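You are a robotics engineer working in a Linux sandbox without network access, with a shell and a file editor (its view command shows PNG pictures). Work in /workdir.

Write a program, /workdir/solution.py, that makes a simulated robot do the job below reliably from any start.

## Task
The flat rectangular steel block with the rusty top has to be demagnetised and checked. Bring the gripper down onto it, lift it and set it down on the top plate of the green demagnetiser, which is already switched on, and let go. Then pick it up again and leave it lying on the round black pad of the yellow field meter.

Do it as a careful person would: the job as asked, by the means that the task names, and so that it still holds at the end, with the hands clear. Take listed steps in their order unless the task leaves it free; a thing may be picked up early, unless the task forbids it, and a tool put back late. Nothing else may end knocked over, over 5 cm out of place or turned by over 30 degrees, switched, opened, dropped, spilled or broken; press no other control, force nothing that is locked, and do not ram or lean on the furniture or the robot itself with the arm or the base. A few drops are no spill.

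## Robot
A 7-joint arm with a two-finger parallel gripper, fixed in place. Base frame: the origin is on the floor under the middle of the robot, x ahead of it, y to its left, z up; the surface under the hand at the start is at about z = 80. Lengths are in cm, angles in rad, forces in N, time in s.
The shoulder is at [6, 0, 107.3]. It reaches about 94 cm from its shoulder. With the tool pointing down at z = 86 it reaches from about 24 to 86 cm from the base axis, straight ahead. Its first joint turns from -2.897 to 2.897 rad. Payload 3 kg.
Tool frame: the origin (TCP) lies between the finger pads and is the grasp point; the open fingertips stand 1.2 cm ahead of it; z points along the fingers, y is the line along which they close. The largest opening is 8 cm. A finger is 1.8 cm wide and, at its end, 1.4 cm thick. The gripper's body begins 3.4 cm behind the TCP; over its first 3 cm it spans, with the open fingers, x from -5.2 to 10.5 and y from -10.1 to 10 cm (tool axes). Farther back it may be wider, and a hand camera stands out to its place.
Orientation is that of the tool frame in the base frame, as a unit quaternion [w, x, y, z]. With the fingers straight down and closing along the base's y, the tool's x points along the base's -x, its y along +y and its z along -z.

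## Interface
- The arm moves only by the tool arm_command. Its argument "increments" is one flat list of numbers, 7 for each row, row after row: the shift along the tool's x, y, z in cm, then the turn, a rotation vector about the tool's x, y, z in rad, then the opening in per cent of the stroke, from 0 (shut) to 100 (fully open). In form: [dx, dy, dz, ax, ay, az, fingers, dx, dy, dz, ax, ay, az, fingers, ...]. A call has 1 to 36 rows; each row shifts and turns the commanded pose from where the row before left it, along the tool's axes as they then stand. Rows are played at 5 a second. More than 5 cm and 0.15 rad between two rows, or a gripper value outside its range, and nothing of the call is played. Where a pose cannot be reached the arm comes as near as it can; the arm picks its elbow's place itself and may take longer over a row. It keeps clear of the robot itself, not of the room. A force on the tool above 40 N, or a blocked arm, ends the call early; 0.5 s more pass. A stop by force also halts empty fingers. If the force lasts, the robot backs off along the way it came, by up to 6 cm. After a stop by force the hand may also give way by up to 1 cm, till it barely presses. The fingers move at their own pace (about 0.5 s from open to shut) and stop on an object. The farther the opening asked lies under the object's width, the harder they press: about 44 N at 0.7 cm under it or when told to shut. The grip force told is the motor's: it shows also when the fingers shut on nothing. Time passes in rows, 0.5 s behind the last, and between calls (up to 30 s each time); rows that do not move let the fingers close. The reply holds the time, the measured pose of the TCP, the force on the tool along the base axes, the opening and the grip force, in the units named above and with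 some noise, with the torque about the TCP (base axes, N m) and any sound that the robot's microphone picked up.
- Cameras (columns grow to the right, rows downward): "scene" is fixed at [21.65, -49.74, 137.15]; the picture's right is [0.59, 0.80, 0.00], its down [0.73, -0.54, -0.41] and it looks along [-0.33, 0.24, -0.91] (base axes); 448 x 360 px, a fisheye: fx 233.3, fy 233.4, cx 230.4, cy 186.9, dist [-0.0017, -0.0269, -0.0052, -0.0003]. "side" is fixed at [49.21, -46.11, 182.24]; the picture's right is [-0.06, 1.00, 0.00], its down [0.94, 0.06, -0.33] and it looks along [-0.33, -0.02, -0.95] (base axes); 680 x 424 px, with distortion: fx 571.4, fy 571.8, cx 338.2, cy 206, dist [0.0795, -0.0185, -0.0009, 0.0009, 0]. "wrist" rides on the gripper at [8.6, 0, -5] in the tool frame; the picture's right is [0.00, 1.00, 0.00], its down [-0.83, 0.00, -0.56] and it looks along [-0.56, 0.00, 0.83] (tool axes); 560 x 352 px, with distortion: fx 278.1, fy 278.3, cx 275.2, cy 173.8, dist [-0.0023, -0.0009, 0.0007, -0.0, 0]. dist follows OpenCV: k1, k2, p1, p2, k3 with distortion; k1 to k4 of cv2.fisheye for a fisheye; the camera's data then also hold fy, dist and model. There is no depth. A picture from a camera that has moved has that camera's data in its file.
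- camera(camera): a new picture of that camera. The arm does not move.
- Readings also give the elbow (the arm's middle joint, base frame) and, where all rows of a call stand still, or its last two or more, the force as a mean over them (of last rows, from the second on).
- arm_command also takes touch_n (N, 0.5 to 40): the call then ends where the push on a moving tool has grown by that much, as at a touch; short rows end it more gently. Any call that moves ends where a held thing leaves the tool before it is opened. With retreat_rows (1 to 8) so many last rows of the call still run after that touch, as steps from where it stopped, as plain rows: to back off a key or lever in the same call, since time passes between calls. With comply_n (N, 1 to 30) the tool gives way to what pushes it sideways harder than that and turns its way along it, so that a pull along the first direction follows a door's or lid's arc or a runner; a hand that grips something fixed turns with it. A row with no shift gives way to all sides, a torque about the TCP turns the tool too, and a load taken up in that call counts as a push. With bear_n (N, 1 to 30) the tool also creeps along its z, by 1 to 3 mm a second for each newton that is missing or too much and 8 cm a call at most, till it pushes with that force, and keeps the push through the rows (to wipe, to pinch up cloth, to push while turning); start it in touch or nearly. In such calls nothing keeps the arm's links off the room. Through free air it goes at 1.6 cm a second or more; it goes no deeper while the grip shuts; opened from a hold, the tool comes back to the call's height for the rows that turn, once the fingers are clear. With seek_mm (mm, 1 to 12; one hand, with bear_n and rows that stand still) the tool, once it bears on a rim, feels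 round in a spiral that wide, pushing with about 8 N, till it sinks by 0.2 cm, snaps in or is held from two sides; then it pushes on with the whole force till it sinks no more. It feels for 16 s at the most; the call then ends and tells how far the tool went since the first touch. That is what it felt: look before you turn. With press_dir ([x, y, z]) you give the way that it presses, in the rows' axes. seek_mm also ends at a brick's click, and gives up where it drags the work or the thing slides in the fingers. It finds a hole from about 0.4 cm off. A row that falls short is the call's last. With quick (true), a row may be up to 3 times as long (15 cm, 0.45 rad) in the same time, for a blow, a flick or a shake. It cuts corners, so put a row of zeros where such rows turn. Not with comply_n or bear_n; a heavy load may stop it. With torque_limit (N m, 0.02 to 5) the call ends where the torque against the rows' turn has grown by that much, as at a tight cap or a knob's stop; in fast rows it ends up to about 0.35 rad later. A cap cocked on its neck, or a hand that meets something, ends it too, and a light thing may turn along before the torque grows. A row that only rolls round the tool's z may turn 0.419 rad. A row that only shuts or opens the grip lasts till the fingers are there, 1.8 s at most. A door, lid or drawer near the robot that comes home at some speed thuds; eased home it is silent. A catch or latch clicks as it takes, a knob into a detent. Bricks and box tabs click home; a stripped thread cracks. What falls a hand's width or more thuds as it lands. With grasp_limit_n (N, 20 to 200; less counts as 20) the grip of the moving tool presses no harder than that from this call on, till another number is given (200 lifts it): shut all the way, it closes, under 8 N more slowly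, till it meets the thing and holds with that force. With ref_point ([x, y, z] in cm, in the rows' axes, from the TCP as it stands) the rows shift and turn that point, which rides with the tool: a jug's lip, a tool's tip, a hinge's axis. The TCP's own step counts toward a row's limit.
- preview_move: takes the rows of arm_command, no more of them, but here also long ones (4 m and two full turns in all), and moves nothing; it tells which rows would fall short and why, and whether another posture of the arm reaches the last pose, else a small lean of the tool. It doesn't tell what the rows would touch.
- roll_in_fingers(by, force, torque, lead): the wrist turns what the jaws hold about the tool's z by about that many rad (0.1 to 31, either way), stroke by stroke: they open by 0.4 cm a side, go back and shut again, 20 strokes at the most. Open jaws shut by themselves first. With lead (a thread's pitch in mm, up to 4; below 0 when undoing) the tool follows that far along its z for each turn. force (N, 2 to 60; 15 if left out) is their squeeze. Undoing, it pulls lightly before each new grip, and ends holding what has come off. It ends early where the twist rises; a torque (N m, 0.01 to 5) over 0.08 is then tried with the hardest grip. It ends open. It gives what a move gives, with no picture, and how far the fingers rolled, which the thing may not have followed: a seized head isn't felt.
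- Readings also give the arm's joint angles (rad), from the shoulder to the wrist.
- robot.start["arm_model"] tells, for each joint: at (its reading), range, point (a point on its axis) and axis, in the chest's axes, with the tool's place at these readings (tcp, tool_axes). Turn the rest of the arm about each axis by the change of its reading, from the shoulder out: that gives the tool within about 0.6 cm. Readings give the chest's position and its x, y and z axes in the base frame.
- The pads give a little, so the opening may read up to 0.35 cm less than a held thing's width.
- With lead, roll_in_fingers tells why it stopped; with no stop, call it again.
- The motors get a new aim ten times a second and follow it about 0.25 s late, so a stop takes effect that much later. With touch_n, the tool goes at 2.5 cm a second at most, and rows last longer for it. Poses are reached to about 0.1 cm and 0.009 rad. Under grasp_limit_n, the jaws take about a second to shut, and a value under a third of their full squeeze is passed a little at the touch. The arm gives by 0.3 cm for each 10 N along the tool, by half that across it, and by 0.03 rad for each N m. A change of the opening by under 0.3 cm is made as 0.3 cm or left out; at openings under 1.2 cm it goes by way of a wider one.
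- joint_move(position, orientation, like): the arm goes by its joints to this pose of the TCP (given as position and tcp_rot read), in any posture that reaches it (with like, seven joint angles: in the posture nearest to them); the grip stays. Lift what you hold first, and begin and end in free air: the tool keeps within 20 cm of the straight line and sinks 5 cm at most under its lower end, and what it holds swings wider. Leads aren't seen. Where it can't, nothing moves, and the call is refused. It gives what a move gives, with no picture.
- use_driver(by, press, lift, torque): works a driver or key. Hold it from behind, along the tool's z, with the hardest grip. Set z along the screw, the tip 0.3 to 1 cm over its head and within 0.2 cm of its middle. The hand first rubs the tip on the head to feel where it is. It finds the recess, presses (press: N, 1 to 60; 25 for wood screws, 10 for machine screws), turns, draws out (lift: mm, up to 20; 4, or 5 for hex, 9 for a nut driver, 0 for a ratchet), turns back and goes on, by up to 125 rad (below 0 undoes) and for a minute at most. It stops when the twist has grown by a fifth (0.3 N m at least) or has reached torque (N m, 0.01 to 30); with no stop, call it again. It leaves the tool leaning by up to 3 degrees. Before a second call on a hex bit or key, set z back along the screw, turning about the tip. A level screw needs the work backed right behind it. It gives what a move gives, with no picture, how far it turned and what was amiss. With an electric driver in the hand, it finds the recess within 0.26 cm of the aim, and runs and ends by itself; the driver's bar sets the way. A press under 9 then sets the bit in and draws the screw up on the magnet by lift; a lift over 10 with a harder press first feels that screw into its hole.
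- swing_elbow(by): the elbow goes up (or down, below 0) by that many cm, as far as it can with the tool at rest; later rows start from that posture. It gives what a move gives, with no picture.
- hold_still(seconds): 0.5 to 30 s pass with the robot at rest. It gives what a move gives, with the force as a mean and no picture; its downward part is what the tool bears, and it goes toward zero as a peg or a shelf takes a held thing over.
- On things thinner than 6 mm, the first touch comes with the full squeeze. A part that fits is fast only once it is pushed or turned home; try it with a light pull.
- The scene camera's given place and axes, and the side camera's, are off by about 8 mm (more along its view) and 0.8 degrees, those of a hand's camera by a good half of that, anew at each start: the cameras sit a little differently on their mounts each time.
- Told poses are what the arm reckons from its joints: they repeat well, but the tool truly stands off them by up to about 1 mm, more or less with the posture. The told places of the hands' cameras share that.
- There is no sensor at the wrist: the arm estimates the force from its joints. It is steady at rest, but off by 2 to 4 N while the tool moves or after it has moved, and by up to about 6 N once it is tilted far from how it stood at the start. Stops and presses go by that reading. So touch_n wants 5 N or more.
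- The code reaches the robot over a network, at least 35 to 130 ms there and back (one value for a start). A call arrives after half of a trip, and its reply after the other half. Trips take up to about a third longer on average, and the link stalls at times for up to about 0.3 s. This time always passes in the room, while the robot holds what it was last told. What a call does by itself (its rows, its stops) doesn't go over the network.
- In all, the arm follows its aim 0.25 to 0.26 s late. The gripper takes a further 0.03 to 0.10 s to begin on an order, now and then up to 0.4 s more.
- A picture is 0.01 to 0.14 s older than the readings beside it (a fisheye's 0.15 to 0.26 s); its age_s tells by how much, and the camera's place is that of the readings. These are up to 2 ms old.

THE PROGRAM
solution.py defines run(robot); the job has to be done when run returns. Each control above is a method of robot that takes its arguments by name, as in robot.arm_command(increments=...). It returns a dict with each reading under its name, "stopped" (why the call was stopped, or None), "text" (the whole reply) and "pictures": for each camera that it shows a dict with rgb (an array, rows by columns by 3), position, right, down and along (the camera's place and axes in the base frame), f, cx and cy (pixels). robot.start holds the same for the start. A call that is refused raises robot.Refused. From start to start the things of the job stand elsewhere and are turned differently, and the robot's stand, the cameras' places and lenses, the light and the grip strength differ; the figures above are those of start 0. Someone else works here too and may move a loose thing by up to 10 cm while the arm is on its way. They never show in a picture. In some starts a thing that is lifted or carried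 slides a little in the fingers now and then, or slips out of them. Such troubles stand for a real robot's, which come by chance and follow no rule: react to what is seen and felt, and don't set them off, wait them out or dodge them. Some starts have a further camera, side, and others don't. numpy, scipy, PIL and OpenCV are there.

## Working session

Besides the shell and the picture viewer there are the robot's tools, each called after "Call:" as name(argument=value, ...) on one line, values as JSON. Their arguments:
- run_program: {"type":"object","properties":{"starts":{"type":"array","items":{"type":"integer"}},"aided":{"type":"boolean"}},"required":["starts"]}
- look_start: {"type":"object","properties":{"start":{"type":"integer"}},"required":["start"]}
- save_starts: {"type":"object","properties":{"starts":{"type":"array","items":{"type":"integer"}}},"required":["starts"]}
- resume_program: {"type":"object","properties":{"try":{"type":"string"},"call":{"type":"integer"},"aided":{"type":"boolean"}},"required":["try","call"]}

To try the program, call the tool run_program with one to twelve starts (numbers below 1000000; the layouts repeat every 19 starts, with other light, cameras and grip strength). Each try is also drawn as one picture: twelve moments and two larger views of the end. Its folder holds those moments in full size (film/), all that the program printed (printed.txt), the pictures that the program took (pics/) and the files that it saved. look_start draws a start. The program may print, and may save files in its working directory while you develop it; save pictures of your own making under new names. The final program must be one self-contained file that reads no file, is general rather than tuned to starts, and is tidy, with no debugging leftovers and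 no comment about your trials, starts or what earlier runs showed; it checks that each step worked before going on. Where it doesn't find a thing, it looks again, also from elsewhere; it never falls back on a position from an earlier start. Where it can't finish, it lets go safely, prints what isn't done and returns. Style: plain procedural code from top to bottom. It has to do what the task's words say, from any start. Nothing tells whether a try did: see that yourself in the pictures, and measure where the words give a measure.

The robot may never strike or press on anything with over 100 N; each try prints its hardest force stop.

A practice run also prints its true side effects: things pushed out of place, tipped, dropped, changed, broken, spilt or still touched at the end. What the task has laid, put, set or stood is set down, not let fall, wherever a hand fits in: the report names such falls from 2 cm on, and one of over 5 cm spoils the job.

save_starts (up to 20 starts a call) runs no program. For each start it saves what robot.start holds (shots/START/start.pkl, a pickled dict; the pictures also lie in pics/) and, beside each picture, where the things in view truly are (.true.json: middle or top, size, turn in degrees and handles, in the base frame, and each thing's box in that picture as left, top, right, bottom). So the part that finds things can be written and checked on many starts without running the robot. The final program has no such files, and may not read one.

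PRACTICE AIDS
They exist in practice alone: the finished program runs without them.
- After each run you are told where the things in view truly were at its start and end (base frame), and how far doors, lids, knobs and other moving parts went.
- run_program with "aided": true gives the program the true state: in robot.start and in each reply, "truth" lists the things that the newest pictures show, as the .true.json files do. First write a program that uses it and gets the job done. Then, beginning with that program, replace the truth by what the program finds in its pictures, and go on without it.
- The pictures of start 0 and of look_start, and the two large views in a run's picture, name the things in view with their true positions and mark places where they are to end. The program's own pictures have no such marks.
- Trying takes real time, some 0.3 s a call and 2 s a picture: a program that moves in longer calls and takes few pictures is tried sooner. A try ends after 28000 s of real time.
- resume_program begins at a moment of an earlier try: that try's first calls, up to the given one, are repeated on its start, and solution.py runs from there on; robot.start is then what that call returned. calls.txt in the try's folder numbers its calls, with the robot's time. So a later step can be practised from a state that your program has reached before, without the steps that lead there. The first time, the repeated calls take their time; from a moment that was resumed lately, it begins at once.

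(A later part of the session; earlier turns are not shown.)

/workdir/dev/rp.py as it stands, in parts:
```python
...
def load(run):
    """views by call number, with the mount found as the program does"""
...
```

```bash
cd /workdir && cat solution.py
```

```text
"""Set the rusty steel block on the demagnetiser, let go, then lay it on the field meter's pad.

Everything is found with the wrist camera, and each step is checked by sight and touch before the next begins.
A block that slips out of the fingers is found again, and turned rust up if it has tumbled.
Lengths are in cm, angles in rad, forces in N.
"""
import cv2
import numpy as np
from scipy import ndimage
from scipy.optimize import least_squares
from scipy.spatial.transform import Rotation

UP = np.array([0.0, 0.0, 1.0])
SHOULDER = np.array([6.0, 0.0, 0.0])  # the foot of the first joint's axis
BENCH_Z = 80.0
BLOCK = np.array([10.0, 6.0, 3.5])
PLATE_Z = BENCH_Z + 8.5
STRIP = np.array([13.8, 6.0])  # the brown strip across the demagnetiser's plate
PAD_Z = BENCH_Z + 4.2
PAD_RADIUS = 4.64
CARRY_Z = PLATE_Z + 5.0
TRAVEL_Z = PLATE_Z + 8.0  # above what stands on the bench, with the wrist under any shelf
GRIP_ABOVE = 0.3  # the block hangs steadier with its middle a little under the pads
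OPEN, SHUT = 100.0, 0.0
TRIES = 8


# Geometry

def heading(yaw):
    return np.array([np.cos(yaw), np.sin(yaw), 0.0])


def wrap(angle, period=2 * np.pi):
    return (angle + period / 2) % period - period / 2


def azimuth(point):
    return np.arctan2(point[1] - SHOULDER[1], point[0] - SHOULDER[0])


def gap_between(a, b):
    """The level distance between two points."""
    return np.linalg.norm((a - b)[:2])


def at_height(point, z):
    return np.array([point[0], point[1], z])


def level_axes(yaw):
    return Rotation.from_euler("z", yaw).as_matrix()


def tool_axes(yaw, lean):
    """Fingers down and closing across the heading, their tips leaning along it."""
    return Rotation.from_euler("ZY", [yaw, np.pi - lean]).as_matrix()


def half_height(axes):
    """How far the block, turned so, reaches below its middle."""
    return np.abs(axes[2]) @ BLOCK / 2


def lean_to_reach(*points):
    return np.clip(0.03 * (max(gap_between(point, SHOULDER) for point in points) - 76.5), 0.0, 0.2)


# Pictures

def make_view(picture, shift):
    """A picture freed of distortion and colour cast, with its camera moved by shift."""
    lens = np.array([[picture["f"], 0, picture["cx"]], [0, picture.get("fy", picture["f"]), picture["cy"]], [0, 0, 1]])
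    rgb = cv2.undistort(np.ascontiguousarray(picture["rgb"]), lens, np.array(picture.get("dist", np.zeros(5)), float))
    rgb = cv2.GaussianBlur(rgb.astype(np.float32), (0, 0), 0.8) + 1
    top = rgb.max(axis=2)
    grey = (rgb.min(axis=2) > 0.75 * top) & (top > 50) & (top < 245)
    if grey.sum() > 1000:
        rgb /= np.median(rgb[grey] / rgb[grey].mean(axis=1, keepdims=True), axis=0)
    tone = np.log(rgb + 20)
    return {"rgb": rgb,
            "slopes": [cv2.Sobel(tone, cv2.CV_32F, dx, 1 - dx) / 8 for dx in (1, 0)],
            "matrix": lens @ np.array([picture["right"], picture["down"], picture["along"]], float),
            "eye": np.array(picture["position"], float) + shift}


def project(view, points):
    rays = (points - view["eye"]) @ view["matrix"].T
    return rays[..., :2] / np.maximum(rays[..., 2:], 1e-3)


def on_plane(view, pixels, z):
    rays = np.concatenate([pixels, np.ones(pixels.shape[:-1] + (1,))], axis=-1) @ np.linalg.inv(view["matrix"]).T
    return view["eye"] + rays * (z - view["eye"][2]) / np.minimum(rays[..., 2:], -1e-3)


def sample(image, pixels):
    """The image at pixels (rows by columns by 2); zero outside it."""
    return cv2.remap(image, np.clip(pixels, -9, 9999).astype(np.float32), None, cv2.INTER_LINEAR)


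def hsv(rgb):
    """Hue in degrees from -60 to 300, saturation and brightness."""
    hue, saturation, value = cv2.split(cv2.cvtColor(rgb, cv2.COLOR_RGB2HSV))
    return (hue + 60) % 360 - 60, saturation, value


def rectangle(points, z):
    """The smallest rectangle round points of a level plane; its yaw is that of the long side."""
    (x, y), (a, b), turn = cv2.minAreaRect(points[:, :2].astype(np.float32))
    return {"centre": np.array([x, y, z]), "size": np.array([max(a, b), min(a, b)]),
            "yaw": np.radians(turn if a >= b else turn + 90)}


def blobs(view, mask, z, least):
    """The mask's connected parts of at least so many pixels, measured as if they lay at height z."""
    count, labels, stats, _ = cv2.connectedComponentsWithStats(mask.astype(np.uint8))
    found = []
    for i in range(1, count):
        if stats[i, cv2.CC_STAT_AREA] >= least:
            part = labels == i
            pixels = np.argwhere(part)[:, ::-1].astype(float)
            found.append({"mask": part, **rectangle(on_plane(view, pixels, z), z)})
    return found


def share(view, mask, points):
    """The share of the visible points that fall on the mask."""
    pixels = project(view, points)[None]
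    seen = sample(np.ones(mask.shape, np.float32), pixels).sum()
    return sample(mask.astype(np.float32), pixels).sum() / max(seen, 0.25 * len(points))


def crossings(image, region):
    """Where the image crosses zero inside the region, to a fraction of a pixel."""
    points = []
    for dx, dy in ((1, 0), (0, 1)):
        a, b = image[:image.shape[0] - dy, :image.shape[1] - dx], image[dy:, dx:]
        rows, cols = np.nonzero((a * b < 0) & region[dy:, dx:])
        part = a[rows, cols] / (a[rows, cols] - b[rows, cols])
        points.append(np.stack([cols + dx * part, rows + dy * part], axis=1))
    return np.concatenate(points)


# Finding the things

def off_circle(circle, points):
    return np.linalg.norm(points - circle[:2], axis=1) - circle[2]


def rim_cover(rim, circle):
    """The share of a circle (x, y, radius) that the rim points run along."""
    spokes = rim[np.abs(off_circle(circle, rim)) < 0.15] - circle[:2]
    return len(np.unique(np.floor(np.arctan2(spokes[:, 1], spokes[:, 0]) * 18 / np.pi))) / 36


def find_pad(view):
    """The black disc in the yellow case: its centre, its apparent radius and how much of its rim shows."""
    hue, saturation, value = hsv(view["rgb"])
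    yellow = (hue > 36) & (hue < 68) & (saturation > 0.25) & (value > 40)
    dark = (value < 0.75 * ndimage.maximum_filter(value * yellow, 13)) & (saturation < 0.45)
    yellowness = view["rgb"][..., :2].mean(axis=2) - view["rgb"][..., 2]
    border = ndimage.binary_dilation(yellow, iterations=3) & ndimage.binary_dilation(dark, iterations=4)
    rim = on_plane(view, crossings(2 * yellowness - ndimage.maximum_filter(yellowness, 9), border), PAD_Z)[:, :2]
    if len(rim) < 40:
        return None
    # Pairs of rim points propose circles of about the pad's size through both.
    random = np.random.default_rng(0)
    a, b = rim[random.integers(len(rim), size=(2, 20000))]
    radii = PAD_RADIUS * random.uniform(0.88, 1.12, size=(len(a), 1))
    half = np.linalg.norm(b - a, axis=1, keepdims=True) / 2 + 1e-6
    normals = (b - a)[:, ::-1] * [1, -1] / (2 * half)
    circles = np.hstack([(a + b) / 2 + normals * np.sqrt(np.maximum(radii ** 2 - half ** 2, 0)), radii])
    circles = circles[((half > 0.3 * radii) & (half < radii))[:, 0]][:2000]
    if len(circles) == 0:
        return None
    circle = max(circles, key=lambda circle: rim_cover(rim, circle))
    rim = rim[np.abs(off_circle(circle, rim)) < 0.5]
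    circle = least_squares(off_circle, circle, args=(rim,), loss="cauchy", f_scale=0.1).x
    centre, radius, cover = at_height(circle, PAD_Z), circle[2], rim_cover(rim, circle)
    ring = np.array([heading(turn) for turn in np.linspace(0, 2 * np.pi, 60)])
    if (abs(radius / PAD_RADIUS - 1) < 0.15 and cover > 0.35 and share(view, yellow, centre + 0.8 * radius * ring) < 0.1
            and share(view, yellow, centre + 1.1 * radius * ring) > 0.3):
        return {"centre": centre, "radius": radius, "cover": cover}
    return None


def brown_mask(view):
    hue, saturation, value = hsv(view["rgb"])
    return ndimage.binary_opening((hue > 25) & (hue < 60) & (saturation > 0.5) & (value > 25), iterations=2)


def find_plate(view):
    """The plate, told by its brown strip, steel flanks and green front; its yaw points away from the robot."""
    hue, saturation, _ = hsv(view["rgb"])
    green = (hue > 120) & (hue < 185) & (saturation > 0.25)
    steps = np.linspace(-1, 1, 20)[:, None]
    for strip in blobs(view, brown_mask(view), PLATE_Z - 0.2, 100):
        if np.any(np.abs(strip["size"] / STRIP - 1) > 0.25):
            continue
        centre = at_height(strip["centre"], PLATE_Z)
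        yaw = azimuth(centre) + wrap(strip["yaw"] - azimuth(centre), np.pi)
        out, across = heading(yaw), heading(yaw + np.pi / 2)
        flanks = np.concatenate([centre + 5 * steps * out + side * across for side in (-5.5, 5.5)])
        front = np.concatenate([centre - 7.6 * out + 8 * steps * across - drop * UP for drop in (0.5, 1.5, 6)])
        if share(view, saturation < 0.3, flanks) > 0.6 and share(view, green, front) > 0.25:
            return {"centre": centre, "yaw": yaw}
    return None


def plate_in_place(view, plate):
    """Whether the near end of the strip, all that shows past the held block, is where it was."""
    brown = brown_mask(view)
    out, across = heading(plate["yaw"]), heading(plate["yaw"] + np.pi / 2)
    line = plate["centre"] + np.linspace(-2.2, 2.2, 20)[:, None] * across
    return share(view, brown, line - 5.3 * out) > 0.7 and share(view, brown, line - 8.8 * out) < 0.3


def is_rust(rgb):
    hue, saturation, value = hsv(rgb)
    return (hue > -5) & (hue < 21) & (saturation > 0.14) & (saturation < 0.55) & (value > 30)


def rust_share(view, block):
    """How much of the middle of the block's top shows rust."""
    top = np.array([[x, y, BLOCK[2] / 2] for x in np.linspace(-3.5, 3.5, 15) for y in np.linspace(-1.8, 1.8, 9)])
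    return share(view, is_rust(view["rgb"]), block["centre"] + top @ block["axes"].T)


def rust_patches(view, z):
    """The patches of rust, of about the size of the block's, in the picture laid onto the level plane at z."""
    span = np.arange(-70, 70, 0.25)
    points = np.stack(np.broadcast_arrays(view["eye"][0] + span, view["eye"][1] + span[:, None], z), axis=-1)
    rgb = sample(view["rgb"], project(view, points))
    rust, hue = is_rust(rgb), hsv(rgb)[0]
    disc = cv2.getStructuringElement(cv2.MORPH_ELLIPSE, (7, 7))
    joined = cv2.morphologyEx(rust.astype(np.uint8), cv2.MORPH_CLOSE, disc)
    joined = cv2.morphologyEx(joined, cv2.MORPH_OPEN, np.ones((3, 3), np.uint8))
    _, labels, stats, _ = cv2.connectedComponentsWithStats(joined)
    patches = []
    for i in np.nonzero((stats[:, cv2.CC_STAT_AREA] > 150) & (stats[:, cv2.CC_STAT_AREA] < 900))[0]:
        part = labels == i
        patch = rectangle(points[part], z)
        if np.all(patch["size"] < BLOCK[:2]) and np.median(hue[part & rust]) < 18:
            patches.append(patch)
    return patches


def visible_edges(view, centre, axes, count=12):
    """Points along those edges of the block that face the camera, in its own axes (edges by count by 3)."""
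    eye, half = (view["eye"] - centre) @ axes, BLOCK / 2 - 0.05
    edges = []
    for along, a, b in ((0, 1, 2), (1, 2, 0), (2, 0, 1)):
        for side_a, side_b in ((-1, -1), (-1, 1), (1, -1), (1, 1)):
            if side_a * eye[a] > half[a] + 0.5 or side_b * eye[b] > half[b] + 0.5:
                points = np.zeros((count, 3))
                points[:, along] = np.linspace(-0.9, 0.9, count) * half[along]
                points[:, a], points[:, b] = side_a * half[a], side_b * half[b]
                edges.append(points)
    return np.array(edges)


def edge_scores(view, edges, centres, axes):
    """For each of many poses, how clearly the edges show, and what share of them shows at all."""
    shape = (len(centres), len(edges), 2, edges.shape[1] // 2)
    pixels = project(view, centres[:, None] + edges.reshape(-1, 3) @ axes.transpose(0, 2, 1))
    slope_x, slope_y = (sample(slope, pixels).reshape(*shape, 3).mean(axis=3) for slope in view["slopes"])
    pixels = pixels.reshape(*shape, 2)
    line = pixels[:, :, -1, -1] - pixels[:, :, 0, 0]
    length = np.linalg.norm(line, axis=-1) + 1e-6
    line = (line / length[..., None])[:, :, None, None]
    across = np.linalg.norm(slope_x * line[..., 1] - slope_y * line[..., 0], axis=-1)
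    along = np.linalg.norm(slope_x * line[..., 0] + slope_y * line[..., 1], axis=-1)
    strength = np.maximum(across - along, 0)
    weight = np.sqrt(length.mean(axis=0))
    weight /= weight.sum()
    return (strength / (strength + 0.04)).mean(axis=2) @ weight, (strength > 0.016).mean(axis=2) @ weight


def fit_block(views, centre, axes, spread):
    """The block's pose near a guess, from its edges; spread says how far it may shift and turn in its own axes."""
    random = np.random.default_rng(0)
    edges = [visible_edges(view, centre, axes) for view in views]
    best = np.zeros((1, 6))
    for count, width in zip([5000] + 8 * [600], 0.68 ** np.arange(9)):
        parents = best[random.integers(len(best), size=count)]
        draws = np.concatenate([best, parents + width * random.normal(size=(count, 6))])
        moves = draws * spread
        centres = centre + moves[:, :3] @ axes.T
        turned = axes @ Rotation.from_rotvec(moves[:, 3:]).as_matrix()
        scores, shown = np.mean([edge_scores(*seen, centres, turned) for seen in zip(views, edges)], axis=0)
        order = np.argsort(0.002 * (draws ** 2).sum(axis=1) - scores)[:25]
        best = draws[order]
    i = order[0]
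    return {"centre": centres[i], "axes": turned[i], "yaw": np.arctan2(turned[i][1, 0], turned[i][0, 0]),
            "score": scores[i], "shown": shown[i]}


def find_block(view):
    """The block lying rust up, on the bench or on anything up to the plate's height."""
    found = []
    for top in np.linspace(BENCH_Z, PLATE_Z, 7) + BLOCK[2]:
        for patch in rust_patches(view, top):
            centre = patch["centre"] - BLOCK[2] / 2 * UP
            block = fit_block([view], centre, level_axes(patch["yaw"]), [0.6, 0.35, 0, 0, 0, 0.06])
            if block["shown"] > 0.55 and rust_share(view, block) > 0.33 and gap_between(block["centre"], SHOULDER) < 90:
                found.append(block)
    return max(found, key=lambda block: block["score"], default=None)


def is_steel(view, centres, axes):
    """For each of many places of the block, whether it would cover nothing but steel and rust there."""
    inside = np.array([[x, y, z] for x in (-4, -2, 0, 2, 4) for y in (-2.2, 0, 2.2) for z in (-1, 1)])
    return sample(view["steel"], project(view, centres[:, None] + inside @ axes.T)).mean(axis=1) > 0.7


def find_tumbled_block(views, near):
    """The block resting on the bench near a point in whatever pose, from several views; its z is the rusty face's."""
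    rough = [{**view, "slopes": [2 * cv2.GaussianBlur(slope, (0, 0), 2) for slope in view["slopes"]],
              "steel": np.float32((hsv(view["rgb"])[1] < 0.25) | is_rust(view["rgb"]))} for view in views]
    span = np.arange(-15, 15, 0.6)
    grid = at_height(near, BENCH_Z) + [[x, y, 0] for x in span for y in span]
    guesses = []
    for pitch, roll in [(0, 90)] + [(pitch, 0) for pitch in range(-72, 91, 18)]:
< truncated lines 325-454 >
...radius * heading(bearing) + z * UP, bearing, lean)
            view = look(arm)
            for name, finder in finders.items():
                thing = found.get(name) or finder(view)
                if thing:
                    found[name] = thing
    if len(found) < len(finders):
        raise RuntimeError("found no " + " and no ".join(name for name in finders if name not in found))
    return found


def measure_pad(arm, centre):
    """The pad from close by. Three views with the hand turned also tell how far the camera sits off its told place."""
    for _ in range(3):
        terms, sightings = [], []
        for turn in (0.0, -0.9, 0.9):
            travel(arm, at_height(centre, TRAVEL_Z), azimuth(centre) + turn, 0.0)
            view = look(arm)
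            pad = find_pad(view)
            if not pad or pad["cover"] < 0.7:
                break
            centre = pad["centre"]
            sightings.append(view["eye"] + (centre - view["eye"]) * PAD_RADIUS / pad["radius"] - PAD_Z * UP)
            terms.append(np.hstack([np.eye(3)[:, :2], -orientation(arm)]))
        else:
            terms, sightings = np.vstack(terms), np.concatenate(sightings)
            unknowns = np.linalg.lstsq(terms, sightings, rcond=None)[0]
            if np.abs(terms @ unknowns - sightings).max() < 0.15:
                arm["mount"] = arm["mount"] + unknowns[2:]
                return {"centre": at_height(unknowns, PAD_Z)}
        centre = search(arm, {"pad": find_pad}, centre)["pad"]["centre"]
    raise RuntimeError("the views of the pad do not agree")


def measure_plate(arm, rough):
    """The plate from close by."""
    for _ in range(3):
        for back in (9.0, 13.0):
            travel(arm, at_height(rough["centre"] - back * heading(rough["yaw"]), TRAVEL_Z), rough["yaw"], 0.16)
            plate = find_plate(look(arm))
            if plate:
                return plate
        rough = search(arm, {"plate": find_plate}, rough["centre"])["plate"]
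    raise RuntimeError("the plate does not show from close by")


def spot_block(arm):
    """Look for the block under the hand, then from farther back, then from all round."""
    here = position(arm)
    block = find_block(look(arm))
    for back in (6.0, 16.0):
        if not block and gap_between(here, SHOULDER) - back > 28:
            stand = at_height(here - back * heading(azimuth(here)), TRAVEL_Z)
            travel(arm, stand, azimuth(here), lean_to_reach(stand))
            block = find_block(look(arm))
    return block or search(arm, {"block": find_block}, here)["block"]


def hover_over(arm, block, goal, other_way):
    """Bring the open fingers over the block, following it until two looks in a row agree.

    Gives the block as last seen, and the yaw and lean at which to grip it so that the goal is within reach.
    """
    for _ in range(TRIES):
        centre = block["centre"]
        roll = wrap(block["yaw"] - azimuth(centre), np.pi)
        if other_way and roll < 0.35 and lean_to_reach(centre) == 0:
            roll += np.pi
        yaw, lean = azimuth(centre) + roll, lean_to_reach(centre, goal["centre"])
        back = -tool_axes(yaw, lean)[:, 2]
        hover = centre + 7 * back
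        if gap_between(position(arm), hover) > 3 or abs(wrap(attitude(arm)[0] - yaw)) > 0.3:
            travel(arm, hover + max(TRAVEL_Z - hover[2], 0) * back, yaw, lean)
        else:
            move(arm, hover, yaw, lean)
        block = spot_block(arm)
        turned = wrap(block["yaw"] - yaw, np.pi)
        steady = np.linalg.norm(block["centre"] - centre) < 0.5 and abs(turned) < 0.06
        if steady and np.linalg.norm(position(arm) - hover) < 0.7:
            return block, yaw + turned, lean
    raise RuntimeError("the hand could not be brought over the block")


def block_in_hand(arm):
    """The held block's pose as the camera sees it."""
    centre, axes = position(arm) - GRIP_ABOVE * UP, level_axes(attitude(arm)[0])
    return fit_block([look(arm)], centre, axes, [0.6, 0.1, 0.5, 0, 0.12, 0.01])


# Handling the block

def close_on(arm, target, yaw, lean, width):
    """Go gently to a point and shut the fingers; tells whether they hold a thing so wide, and else opens them."""
    move(arm, target, yaw, lean, step=0.7, touch_n=8)
    if position(arm)[2] > target[2] + 1.4:
        return False
    set_fingers(arm, SHUT, SHUT, SHUT)
    arm["taken_from"] = (position(arm), yaw, lean)
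    if abs(arm["now"]["finger_gap"] - width) < 0.4:
        return True
    release(arm)
    return False


def grip(arm, block, yaw, lean):
    """Go down round the block and shut the fingers; tells whether they hold it across its middle."""
    target = block["centre"] + GRIP_ABOVE * UP
    for _ in range(3):
        if not close_on(arm, target, yaw, lean, BLOCK[1]):
            break
        off_middle = (block_in_hand(arm)["centre"] - position(arm)) @ heading(yaw)
        if abs(off_middle) < 0.6:
            return True
        release(arm)
        target = position(arm) + off_middle * heading(yaw)
    return False


def draw_clear(arm, block, yaw, lean, width):
    """Where something beside the block stops a finger, grip nearer an end and slide the block's middle to there."""
    top = block["centre"] + (half_height(block["axes"]) - 0.5) * UP
    for offset in (2.0, -2.0, 3.5, -3.5):
        slide = offset * heading(yaw)
        travel(arm, at_height(top + slide, TRAVEL_Z), yaw, lean)
        if close_on(arm, top + slide, yaw, lean, width):
            shift(arm, position(arm) + slide, step=0.4, touch_n=20)
            release(arm)
            break
    rise(arm)


def pick_up(arm, block, goal):
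    """Grip the block and lift it; tells whether it hangs in the fingers."""
    for other_way in (False, False, True, False, True):
        block, yaw, lean = hover_over(arm, block, goal, other_way)
        if grip(arm, block, yaw, lean):
            return carry(arm, at_height(position(arm), max(CARRY_Z, position(arm)[2] + 2.5)), yaw, step=1.5)
        hindered = arm["now"]["stopped"] and block["centre"][2] < PLATE_Z
        rise(arm)
        missed, block = block, spot_block(arm)
        if hindered and gap_between(block["centre"], missed["centre"]) < 0.7:
            draw_clear(arm, block, yaw, lean, BLOCK[1])
            block = spot_block(arm)
    raise RuntimeError("the block could not be gripped")


def carry(arm, target, yaw, step=2.5):
    """Take the block to a point; tells whether it got there. If not, the hand ends open and clear."""
    arrived = move(arm, target, yaw, arm["taken_from"][2], step)
    if arrived and holding(arm):
        return True
    let_go(arm)
    return False


def lower(arm, z):
    """Lower the block until something bears it, no farther than onto height z; tells whether that was felt."""
    shift(arm, at_height(position(arm), z + 1.2), step=0.25, touch_n=10)
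    return bool(arm["now"]["stopped"]) and holding(arm)


def let_go(arm):
    """Put the block, if it is still held, back where it was taken from, and leave the hand open and clear."""
    if holding(arm) and arm["taken_from"]:
        point, yaw, lean = arm["taken_from"]
        shift(arm, at_height(position(arm), CARRY_Z), step=2.5)
        for target in (at_height(point, CARRY_Z), point + 2 * UP):
            if holding(arm):
                move(arm, target, yaw, lean, step=2.5)
        if holding(arm):
            lower(arm, BENCH_Z)
    release(arm)
    rise(arm)


def above(arm, goal):
    """The place for the tool that has the block, however it has slid in the fingers, just over the goal's middle."""
    held = block_in_hand(arm)
    return goal["centre"] + position(arm) - held["centre"] + (half_height(held["axes"]) + 2.5) * UP


def in_front_of(plate):
    return at_height(plate["centre"] - 20 * heading(plate["yaw"]), CARRY_Z)


def carry_to_plate(arm, plate):
    """Bring the block over the plate from its front, and see that the plate is still there."""
    if gap_between(position(arm), plate["centre"]) > 20 and not carry(arm, in_front_of(plate), plate["yaw"]):
        return False
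    if not carry(arm, above(arm, plate), plate["yaw"]):
        return False
    if plate_in_place(look(arm), plate):
        return True
    let_go(arm)
    plate.update(measure_plate(arm, plate))
    return False


def carry_to_pad(arm, plate, pad):
    """Draw the block off the plate and bring it over the pad, which is looked at again on the way.

    The block comes to lie across the meter, well away from the key in its corner.
    """
    if gap_between(position(arm), plate["centre"]) < 20 and not carry(arm, in_front_of(plate), plate["yaw"]):
        return False
    yaw = plate["yaw"] + np.pi / 2
    for ahead in (2.0, 2.0, 8.0, -4.0):
        if not carry(arm, at_height(pad["centre"] + ahead * heading(yaw), CARRY_Z), yaw):
            return False
        seen = find_pad(look(arm))
        if seen:
            moved = gap_between(seen["centre"], pad["centre"])
            pad.update(seen)
            if moved < 0.5:
                return carry(arm, above(arm, pad), yaw)
    let_go(arm)
    pad.update(measure_pad(arm, pad["centre"]))
    return False


def set_down(arm, goal):
    """Set the block down and let go; tells whether it was borne at the goal's height."""
    z = goal["centre"][2]
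    borne = lower(arm, z)
    if borne and position(arm)[2] > z + BLOCK[2]:  # it hangs askew: a light push swings it level between the pads
        shift(arm, at_height(position(arm), z + BLOCK[2] - 0.5), step=0.25, touch_n=20)
    if not borne or position(arm)[2] > z + BLOCK[2] + 1.2:
        let_go(arm)
        return False
    release(arm)
    rise(arm)
    return True


def lies_on(block, goal, leeway):
    underside = block["centre"] - BLOCK[2] / 2 * UP
    return gap_between(underside, goal["centre"]) < leeway and abs(underside[2] - goal["centre"][2]) < 1


# Righting a block that has slipped out and tumbled

def survey(arm, near):
    """Look at the bench round a point from three sides for the block in any pose."""
    for back in (5.0, 12.0):
        stand, views = at_height(near - back * heading(azimuth(near)), TRAVEL_Z), []
        for turn in (-0.8, 0.0, 0.8):
            travel(arm, stand, azimuth(near) + turn, lean_to_reach(stand))
            views.append(look(arm))
        block = find_tumbled_block(views, stand)
        if block:
            return block
    return None


def tip_over(arm, edge, yaw, stages):
    """Tip the block about its edge on the bench, letting it swivel between the pads.

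    Each stage gives the angle tipped so far and the tool's lean, in degrees.
    """
    spoke = position(arm) - edge
    for angle, lean in np.radians(stages):
        if holding(arm):
            turn = Rotation.from_rotvec(angle * heading(yaw + np.pi / 2))
            move(arm, edge + turn.apply(spoke), yaw, lean, step=0.5, touch_n=30)


def quarter_turn(arm, block, place):
    """Take the tumbled block to a free place. There stand it on end or, if it stands already, lay it down rust up."""
    centre, axes = block["centre"], block["axes"]
    on_end = abs(axes[2, 0]) > 0.7
    across, upright = (2, 1) if abs(axes[2, 1]) > 0.7 else (1, 2)
    yaw = azimuth(centre) + wrap(np.arctan2(-axes[0, across], axes[1, across]) - azimuth(centre), np.pi)
    if on_end and axes[:, 2] @ heading(yaw) > 0:
        yaw += np.pi
    point, lean = centre + max(half_height(axes) - 2, GRIP_ABOVE) * UP, lean_to_reach(centre)
    travel(arm, at_height(point, TRAVEL_Z), yaw, lean)
    if not close_on(arm, point, yaw, lean, BLOCK[across]):
        if arm["now"]["stopped"] and not on_end:
            draw_clear(arm, block, yaw, lean, BLOCK[across])
        else:
            rise(arm)
        return
    new_yaw = azimuth(place) + np.pi / 2
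    ahead = heading(new_yaw)
    start = at_height(place - (5 if on_end else 2) * ahead, BENCH_Z)
    if not (carry(arm, at_height(point, TRAVEL_Z), yaw, step=1.5) and carry(arm, at_height(start, TRAVEL_Z), new_yaw)):
        return
    if not lower(arm, BENCH_Z):
        let_go(arm)
        return
    if on_end:
        tip_over(arm, start + BLOCK[2] / 2 * ahead, new_yaw, [(30, -40), (60, -25), (82, 0)])
    else:
        release(arm)
        if close_on(arm, start - 3 * ahead + (BLOCK[upright] - 1.8) * UP, new_yaw, 0.0, BLOCK[across]):
            tip_over(arm, start + BLOCK[0] / 2 * ahead, new_yaw, [(28, 12), (55, 25), (72, 3), (88, -20)])
    release(arm)
    rise(arm)


def regain_block(arm, place):
    """The block after it has left the hand, lying rust up; it is righted at the free place if need be."""
    for _ in range(TRIES):
        here = position(arm)
        block = find_block(look(arm))
        if block and block["shown"] > 0.8:
            return block
        block = survey(arm, here)
        if not block:
            return spot_block(arm)
        if block["axes"][2, 2] > 0.8:
            return block
        quarter_turn(arm, block, place)
    raise RuntimeError("the block could not be laid rust up again")


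# The job

def do_job(arm, steps):
    """Do the steps, striking each off once it is seen to have worked. After a slip or a miss the step begins again."""
    rough = search(arm, {"pad": find_pad, "plate": find_plate, "block": find_block}, position(arm))
    pad = measure_pad(arm, rough["pad"]["centre"])
    plate = measure_plate(arm, rough["plate"])
    travel(arm, at_height(in_front_of(plate), TRAVEL_Z), plate["yaw"], 0.0)
    block = rough["block"]
    first_place = block["centre"]

    for _ in range(TRIES):
        placed = pick_up(arm, block, plate) and carry_to_plate(arm, plate) and set_down(arm, plate)
        block = spot_block(arm) if placed else regain_block(arm, first_place)
        if placed and lies_on(block, plate, 2.5):
            break
    else:
        raise RuntimeError("every try at the demagnetiser failed")
    print("Done:", steps.pop(0))

    for _ in range(TRIES):
        placed = pick_up(arm, block, pad) and carry_to_pad(arm, plate, pad) and set_down(arm, pad)
        block = spot_block(arm) if placed else regain_block(arm, first_place)
        if placed and lies_on(block, find_pad(look(arm)) or pad, 1.5):
            break
    else:
        raise RuntimeError("every try at the field meter failed")
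    shift(arm, position(arm) + 8 * UP)
    print("Done:", steps.pop(0))


def run(robot):
    arm = {"robot": robot, "now": robot.start, "fingers": OPEN,
           "mount": np.zeros(3),  # how far the wrist camera sits off its told place, in the tool's axes
           "taken_from": None}  # the tool's point, yaw and lean at the last grip
    steps = ["set the block on the demagnetiser and let go", "leave the block on the field meter's pad"]
    try:
        do_job(arm, steps)
    except (RuntimeError, robot.Refused) as trouble:
        print(f"Stopped: {trouble}. Not done: {'; '.join(steps)}.")
        if arm["fingers"] == SHUT:
            let_go(arm)
        elif position(arm)[2] < TRAVEL_Z - 1:
            rise(arm)
```

```bash
cd /workdir && python3 - <<'E'
from PIL import Image, ImageDraw
import glob,json,numpy as np
rows=[]
for d in ('runs/020_start219','runs/021_start227'):
    js=sorted(glob.glob(d+'/pics/*_wrist.json'))[1:]
    seq=[]
    for j in js:
        c=json.load(open(j)); p=np.array(c['position']); r,dn,al=(np.array(c[k]) for k in('right','down','along'))
        x=-0.83*dn-0.56*al; z=-0.56*dn+0.83*al
        seq.append((j,p-8.6*x+5*z))
    g=[i for i,(j,t) in enumerate(seq) if t[2]<84][0]
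    rows.append(seq[g-1:g+4])
    print(d,[(j.split('/')[-1][:3],t.round(1).tolist()) for j,t in rows[-1]])
    print(open(d+'/calls.txt').read().replace('\n',' | ')[:900])
m=Image.new('RGB',(5*336,2*211))
for r,row in enumerate(rows):
    for i,(j,t) in enumerate(row):
        im=Image.open(j.replace('.json','.png')).resize((336,211)); ImageDraw.Draw(im).text((4,4),j[9:17]+' '+j.split('/')[-1][:3]+' z=%.1f'%t[2],fill=(255,255,0)); m.paste(im,(336*i,211*r))
m.save('dev/b.png')
E
sed -n 325,454p solution.py
```

```text
runs/020_start219 [('025', [46.7, 51.5, 88.9]), ('029', [46.7, 51.4, 82.0]), ('034', [46.6, 51.4, 96.6]), ('036', [46.7, 51.6, 88.7]), ('040', [46.6, 51.6, 82.2])]
1 1.9 s arm_command | 2 2.0 s camera | 3 4.7 s arm_command | 4 4.8 s camera | 5 8.4 s arm_command | 6 8.5 s camera | 7 12.3 s arm_command | 8 14.5 s arm_command | 9 14.6 s camera | 10 17.4 s arm_command | 11 17.4 s camera | 12 21.6 s arm_command | 13 21.6 s camera | 14 25.0 s arm_command | 15 25.0 s camera | 16 27.1 s arm_command | 17 31.8 s arm_command | 18 31.9 s camera | 19 34.5 s arm_command | 20 34.6 s camera | 21 39.0 s arm_command | 22 40.3 s arm_command | 23 40.4 s camera | 24 42.5 s arm_command | 25 44.2 s arm_command | 26 46.0 s arm_command | 27 46.1 s camera | 28 48.9 s arm_command | 29 49.0 s camera | 30 53.4 s arm_command | 31 54.7 s arm_command | 32 54.8 s camera | 33 57.7 s arm_command | 34 64.1 s arm_command | 35 64.1 s camera | 36 67.9 s arm_command | 37 67.9 s camera | 38 71.9 s arm_command | 39 74.2 s arm_command | 40 76.0 s arm_command | 41 76.0 s camera | 42 77.9 s a
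runs/021_start227 [('022', [32.9, 51.7, 88.7]), ('026', [32.8, 51.5, 82.1]), ('031', [32.9, 51.5, 96.5]), ('033', [32.9, 51.6, 88.7]), ('038', [32.9, 51.5, 82.2])]
1 1.8 s arm_command | 2 1.9 s camera | 3 4.7 s arm_command | 4 4.8 s camera | 5 8.4 s arm_command | 6 10.4 s arm_command | 7 10.6 s camera | 8 13.4 s arm_command | 9 13.6 s camera | 10 17.9 s arm_command | 11 18.0 s camera | 12 21.6 s arm_command | 13 21.8 s camera | 14 23.8 s arm_command | 15 28.9 s arm_command | 16 29.0 s camera | 17 31.8 s arm_command | 18 31.9 s camera | 19 36.2 s arm_command | 20 37.7 s arm_command | 21 37.8 s camera | 22 39.8 s arm_command | 23 41.6 s arm_command | 24 43.6 s arm_command | 25 43.8 s camera | 26 46.5 s arm_command | 27 46.7 s camera | 28 51.0 s arm_command | 29 53.0 s arm_command | 30 53.1 s camera | 31 56.1 s arm_command | 32 62.7 s arm_command | 33 62.8 s camera | 34 67.0 s arm_command | 35 67.2 s camera | 36 70.9 s arm_command | 37 73.3 s arm_command | 38 75.1 s arm_command | 39 75.3 s camera | 40 77.2 s arm_command | 41 77.3 s camera | 42 81.5 s 
        for yaw in np.arange(0, 180, 7.5):
            axes = Rotation.from_euler("ZYX", [yaw, pitch, roll], degrees=True).as_matrix()
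            centres = grid + half_height(axes) * UP
            scores = sum(edge_scores(view, visible_edges(view, centres.mean(axis=0), axes, 6), centres, axes[None])[0]
                         * is_steel(view, centres, axes) for view in rough)
            guesses.append((scores.max(), centres[scores.argmax()], axes))
    guesses.sort(key=lambda guess: -guess[0])
    fits = [fit_block(views, centre, axes, [0.5, 0.5, 0.5, 0.08, 0.12, 0.08]) for _, centre, axes in guesses[:25]]
    fits = [fit for fit in fits
            if fit["shown"] > 0.7 and sum(is_steel(view, fit["centre"][None], fit["axes"]) for view in rough) > 1]
    if not fits:
        return None
    block = max(fits, key=lambda fit: fit["score"])
    # The rust is on the broad face that shows best, or else on the one opposite.
    facings = [(view["eye"] - block["centre"]) @ block["axes"][:, 2] for view in views]
    best = np.argmax(np.abs(facings))
    if facings[best] < 0:
        block["axes"] = block["axes"] * [1, -1, -1]
    if rust_share(views[best], block) < 0.2:
        block["axes"] = block["axes"] * [1, -1, -1]
    return block


# Moving the arm

def position(arm):
    return np.array(arm["now"]["position"], float)


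def orientation(arm):
    w, x, y, z = arm["now"]["tcp_rot"]
    return Rotation.from_quat([x, y, z, w]).as_matrix()


def attitude(arm):
    """The tool's yaw and lean."""
    axes = orientation(arm)
    return np.arctan2(-axes[0, 1], axes[1, 1]), np.arctan2(-axes[2, 0], -axes[2, 2])


def polar(point, yaw, lean):
    """A pose as radius, azimuth, height, roll and lean, the roll being within the wrist's range."""
    roll = wrap(yaw - azimuth(point) - np.pi / 4) + np.pi / 4
    return np.array([gap_between(point, SHOULDER), azimuth(point), point[2], roll, lean])


def play(arm, rows, **options):
    for first in range(0, len(rows), 36):
        increments = [float(number) for row in rows[first:first + 36] for number in row]
        arm["now"] = arm["robot"].arm_command(increments=increments, **options)
        if arm["now"]["stopped"]:
            return


def move(arm, target, yaw, lean, step=3.5, **options):
    """Go smoothly to a pose along an arc round the shoulder; tells whether the tool got there."""
    point, axes = position(arm), orientation(arm)
    begin = polar(point, *attitude(arm))
    change = polar(target, yaw, lean) - begin
    length = np.linalg.norm(change[:3] * [1, begin[0] + max(change[0], 0), 1])
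    turn = np.hypot(change[1] + change[3], change[4])
    ramp = (np.arange(np.ceil(max(length / step, turn / 0.13)) + 3) + 0.5) / 3
    speeds = np.minimum(np.minimum(ramp, ramp[::-1]), 1)
    rows = []
    for part in np.cumsum(speeds) / speeds.sum():
        radius, bearing, z, roll, tilt = begin + part * change
        next_point, next_axes = SHOULDER + radius * heading(bearing) + z * UP, tool_axes(bearing + roll, tilt)
        twist = Rotation.from_matrix(axes.T @ next_axes).as_rotvec()
        rows.append([*(next_point - point) @ axes, *twist, arm["fingers"]])
        point, axes = next_point, next_axes
    play(arm, rows, **options)
    return np.linalg.norm(position(arm) - target) < 0.7


def shift(arm, target, **options):
    """Go to a point without turning the tool."""
    return move(arm, target, *attitude(arm), **options)


def travel(arm, target, yaw, lean):
    """Take the empty hand to a pose: straight to the travelling height, across at it, then straight on to the pose."""
    if min(position(arm)[2], target[2]) < TRAVEL_Z + 5:
        if abs(position(arm)[2] - TRAVEL_Z) > 1.5:
            shift(arm, at_height(position(arm), TRAVEL_Z))
        if abs(target[2] - TRAVEL_Z) > 1.5:
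            move(arm, at_height(target, TRAVEL_Z), yaw, lean)
    return move(arm, target, yaw, lean)


def set_fingers(arm, *openings, **options):
    arm["fingers"] = openings[-1]
    play(arm, [[0] * 6 + [opening] for opening in openings], **options)


def holding(arm):
    """Whether something is between the shut fingers; a slack grip is shut again first."""
    if arm["fingers"] == SHUT and arm["now"]["finger_force"] < 10:
        set_fingers(arm, SHUT, SHUT, SHUT)
    return arm["fingers"] == SHUT and arm["now"]["finger_gap"] > 1


def release(arm):
    """Ease the grip, then open it."""
    opening = arm["now"]["finger_gap"] / 8 * OPEN
    set_fingers(arm, *np.clip([opening - 1, opening + 5, OPEN], SHUT, OPEN))


def rise(arm):
    shift(arm, at_height(position(arm), TRAVEL_Z), step=2.5)


def look(arm):
    picture = arm["robot"].camera(camera="wrist")["pictures"]["wrist"]
    return make_view(picture, orientation(arm) @ arm["mount"])


# Looking for the things

def search(arm, finders, near):
    """Look over the bench from two rings round the robot until each finder has found its thing.

    The search spreads from the direction of the point near, and later from the things found so far.
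    """
    found = {}
    for radius, z, lean in ((32, 112, 0.03), (27, 119, 0.15)):
        bearings = [bearing for bearing in azimuth(near) + 0.5 * np.arange(-4, 5) if abs(bearing) < 2.6]
        while bearings and len(found) < len(finders):
            focus = azimuth(np.mean([thing["centre"] for thing in found.values()] or [near], axis=0))
            bearing = bearings.pop(np.argmin(np.abs(np.array(bearings) - focus)))
            travel(arm, SHOULDER + radius * heading(bearing) + z * UP, bearing, lean)
```

View /workdir/dev/b.png

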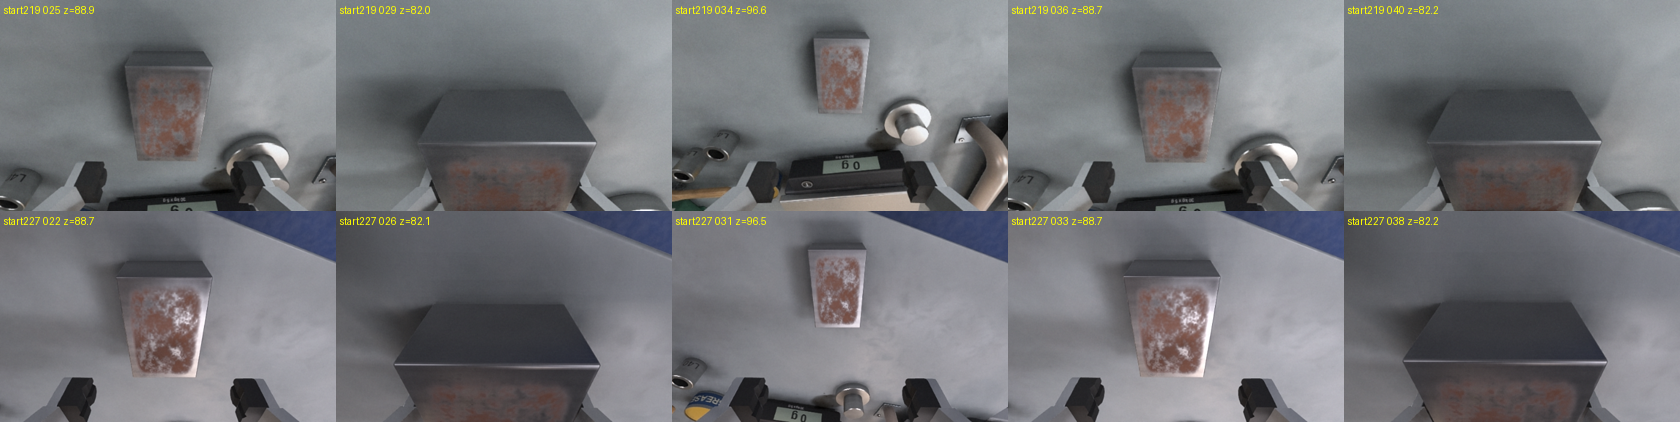

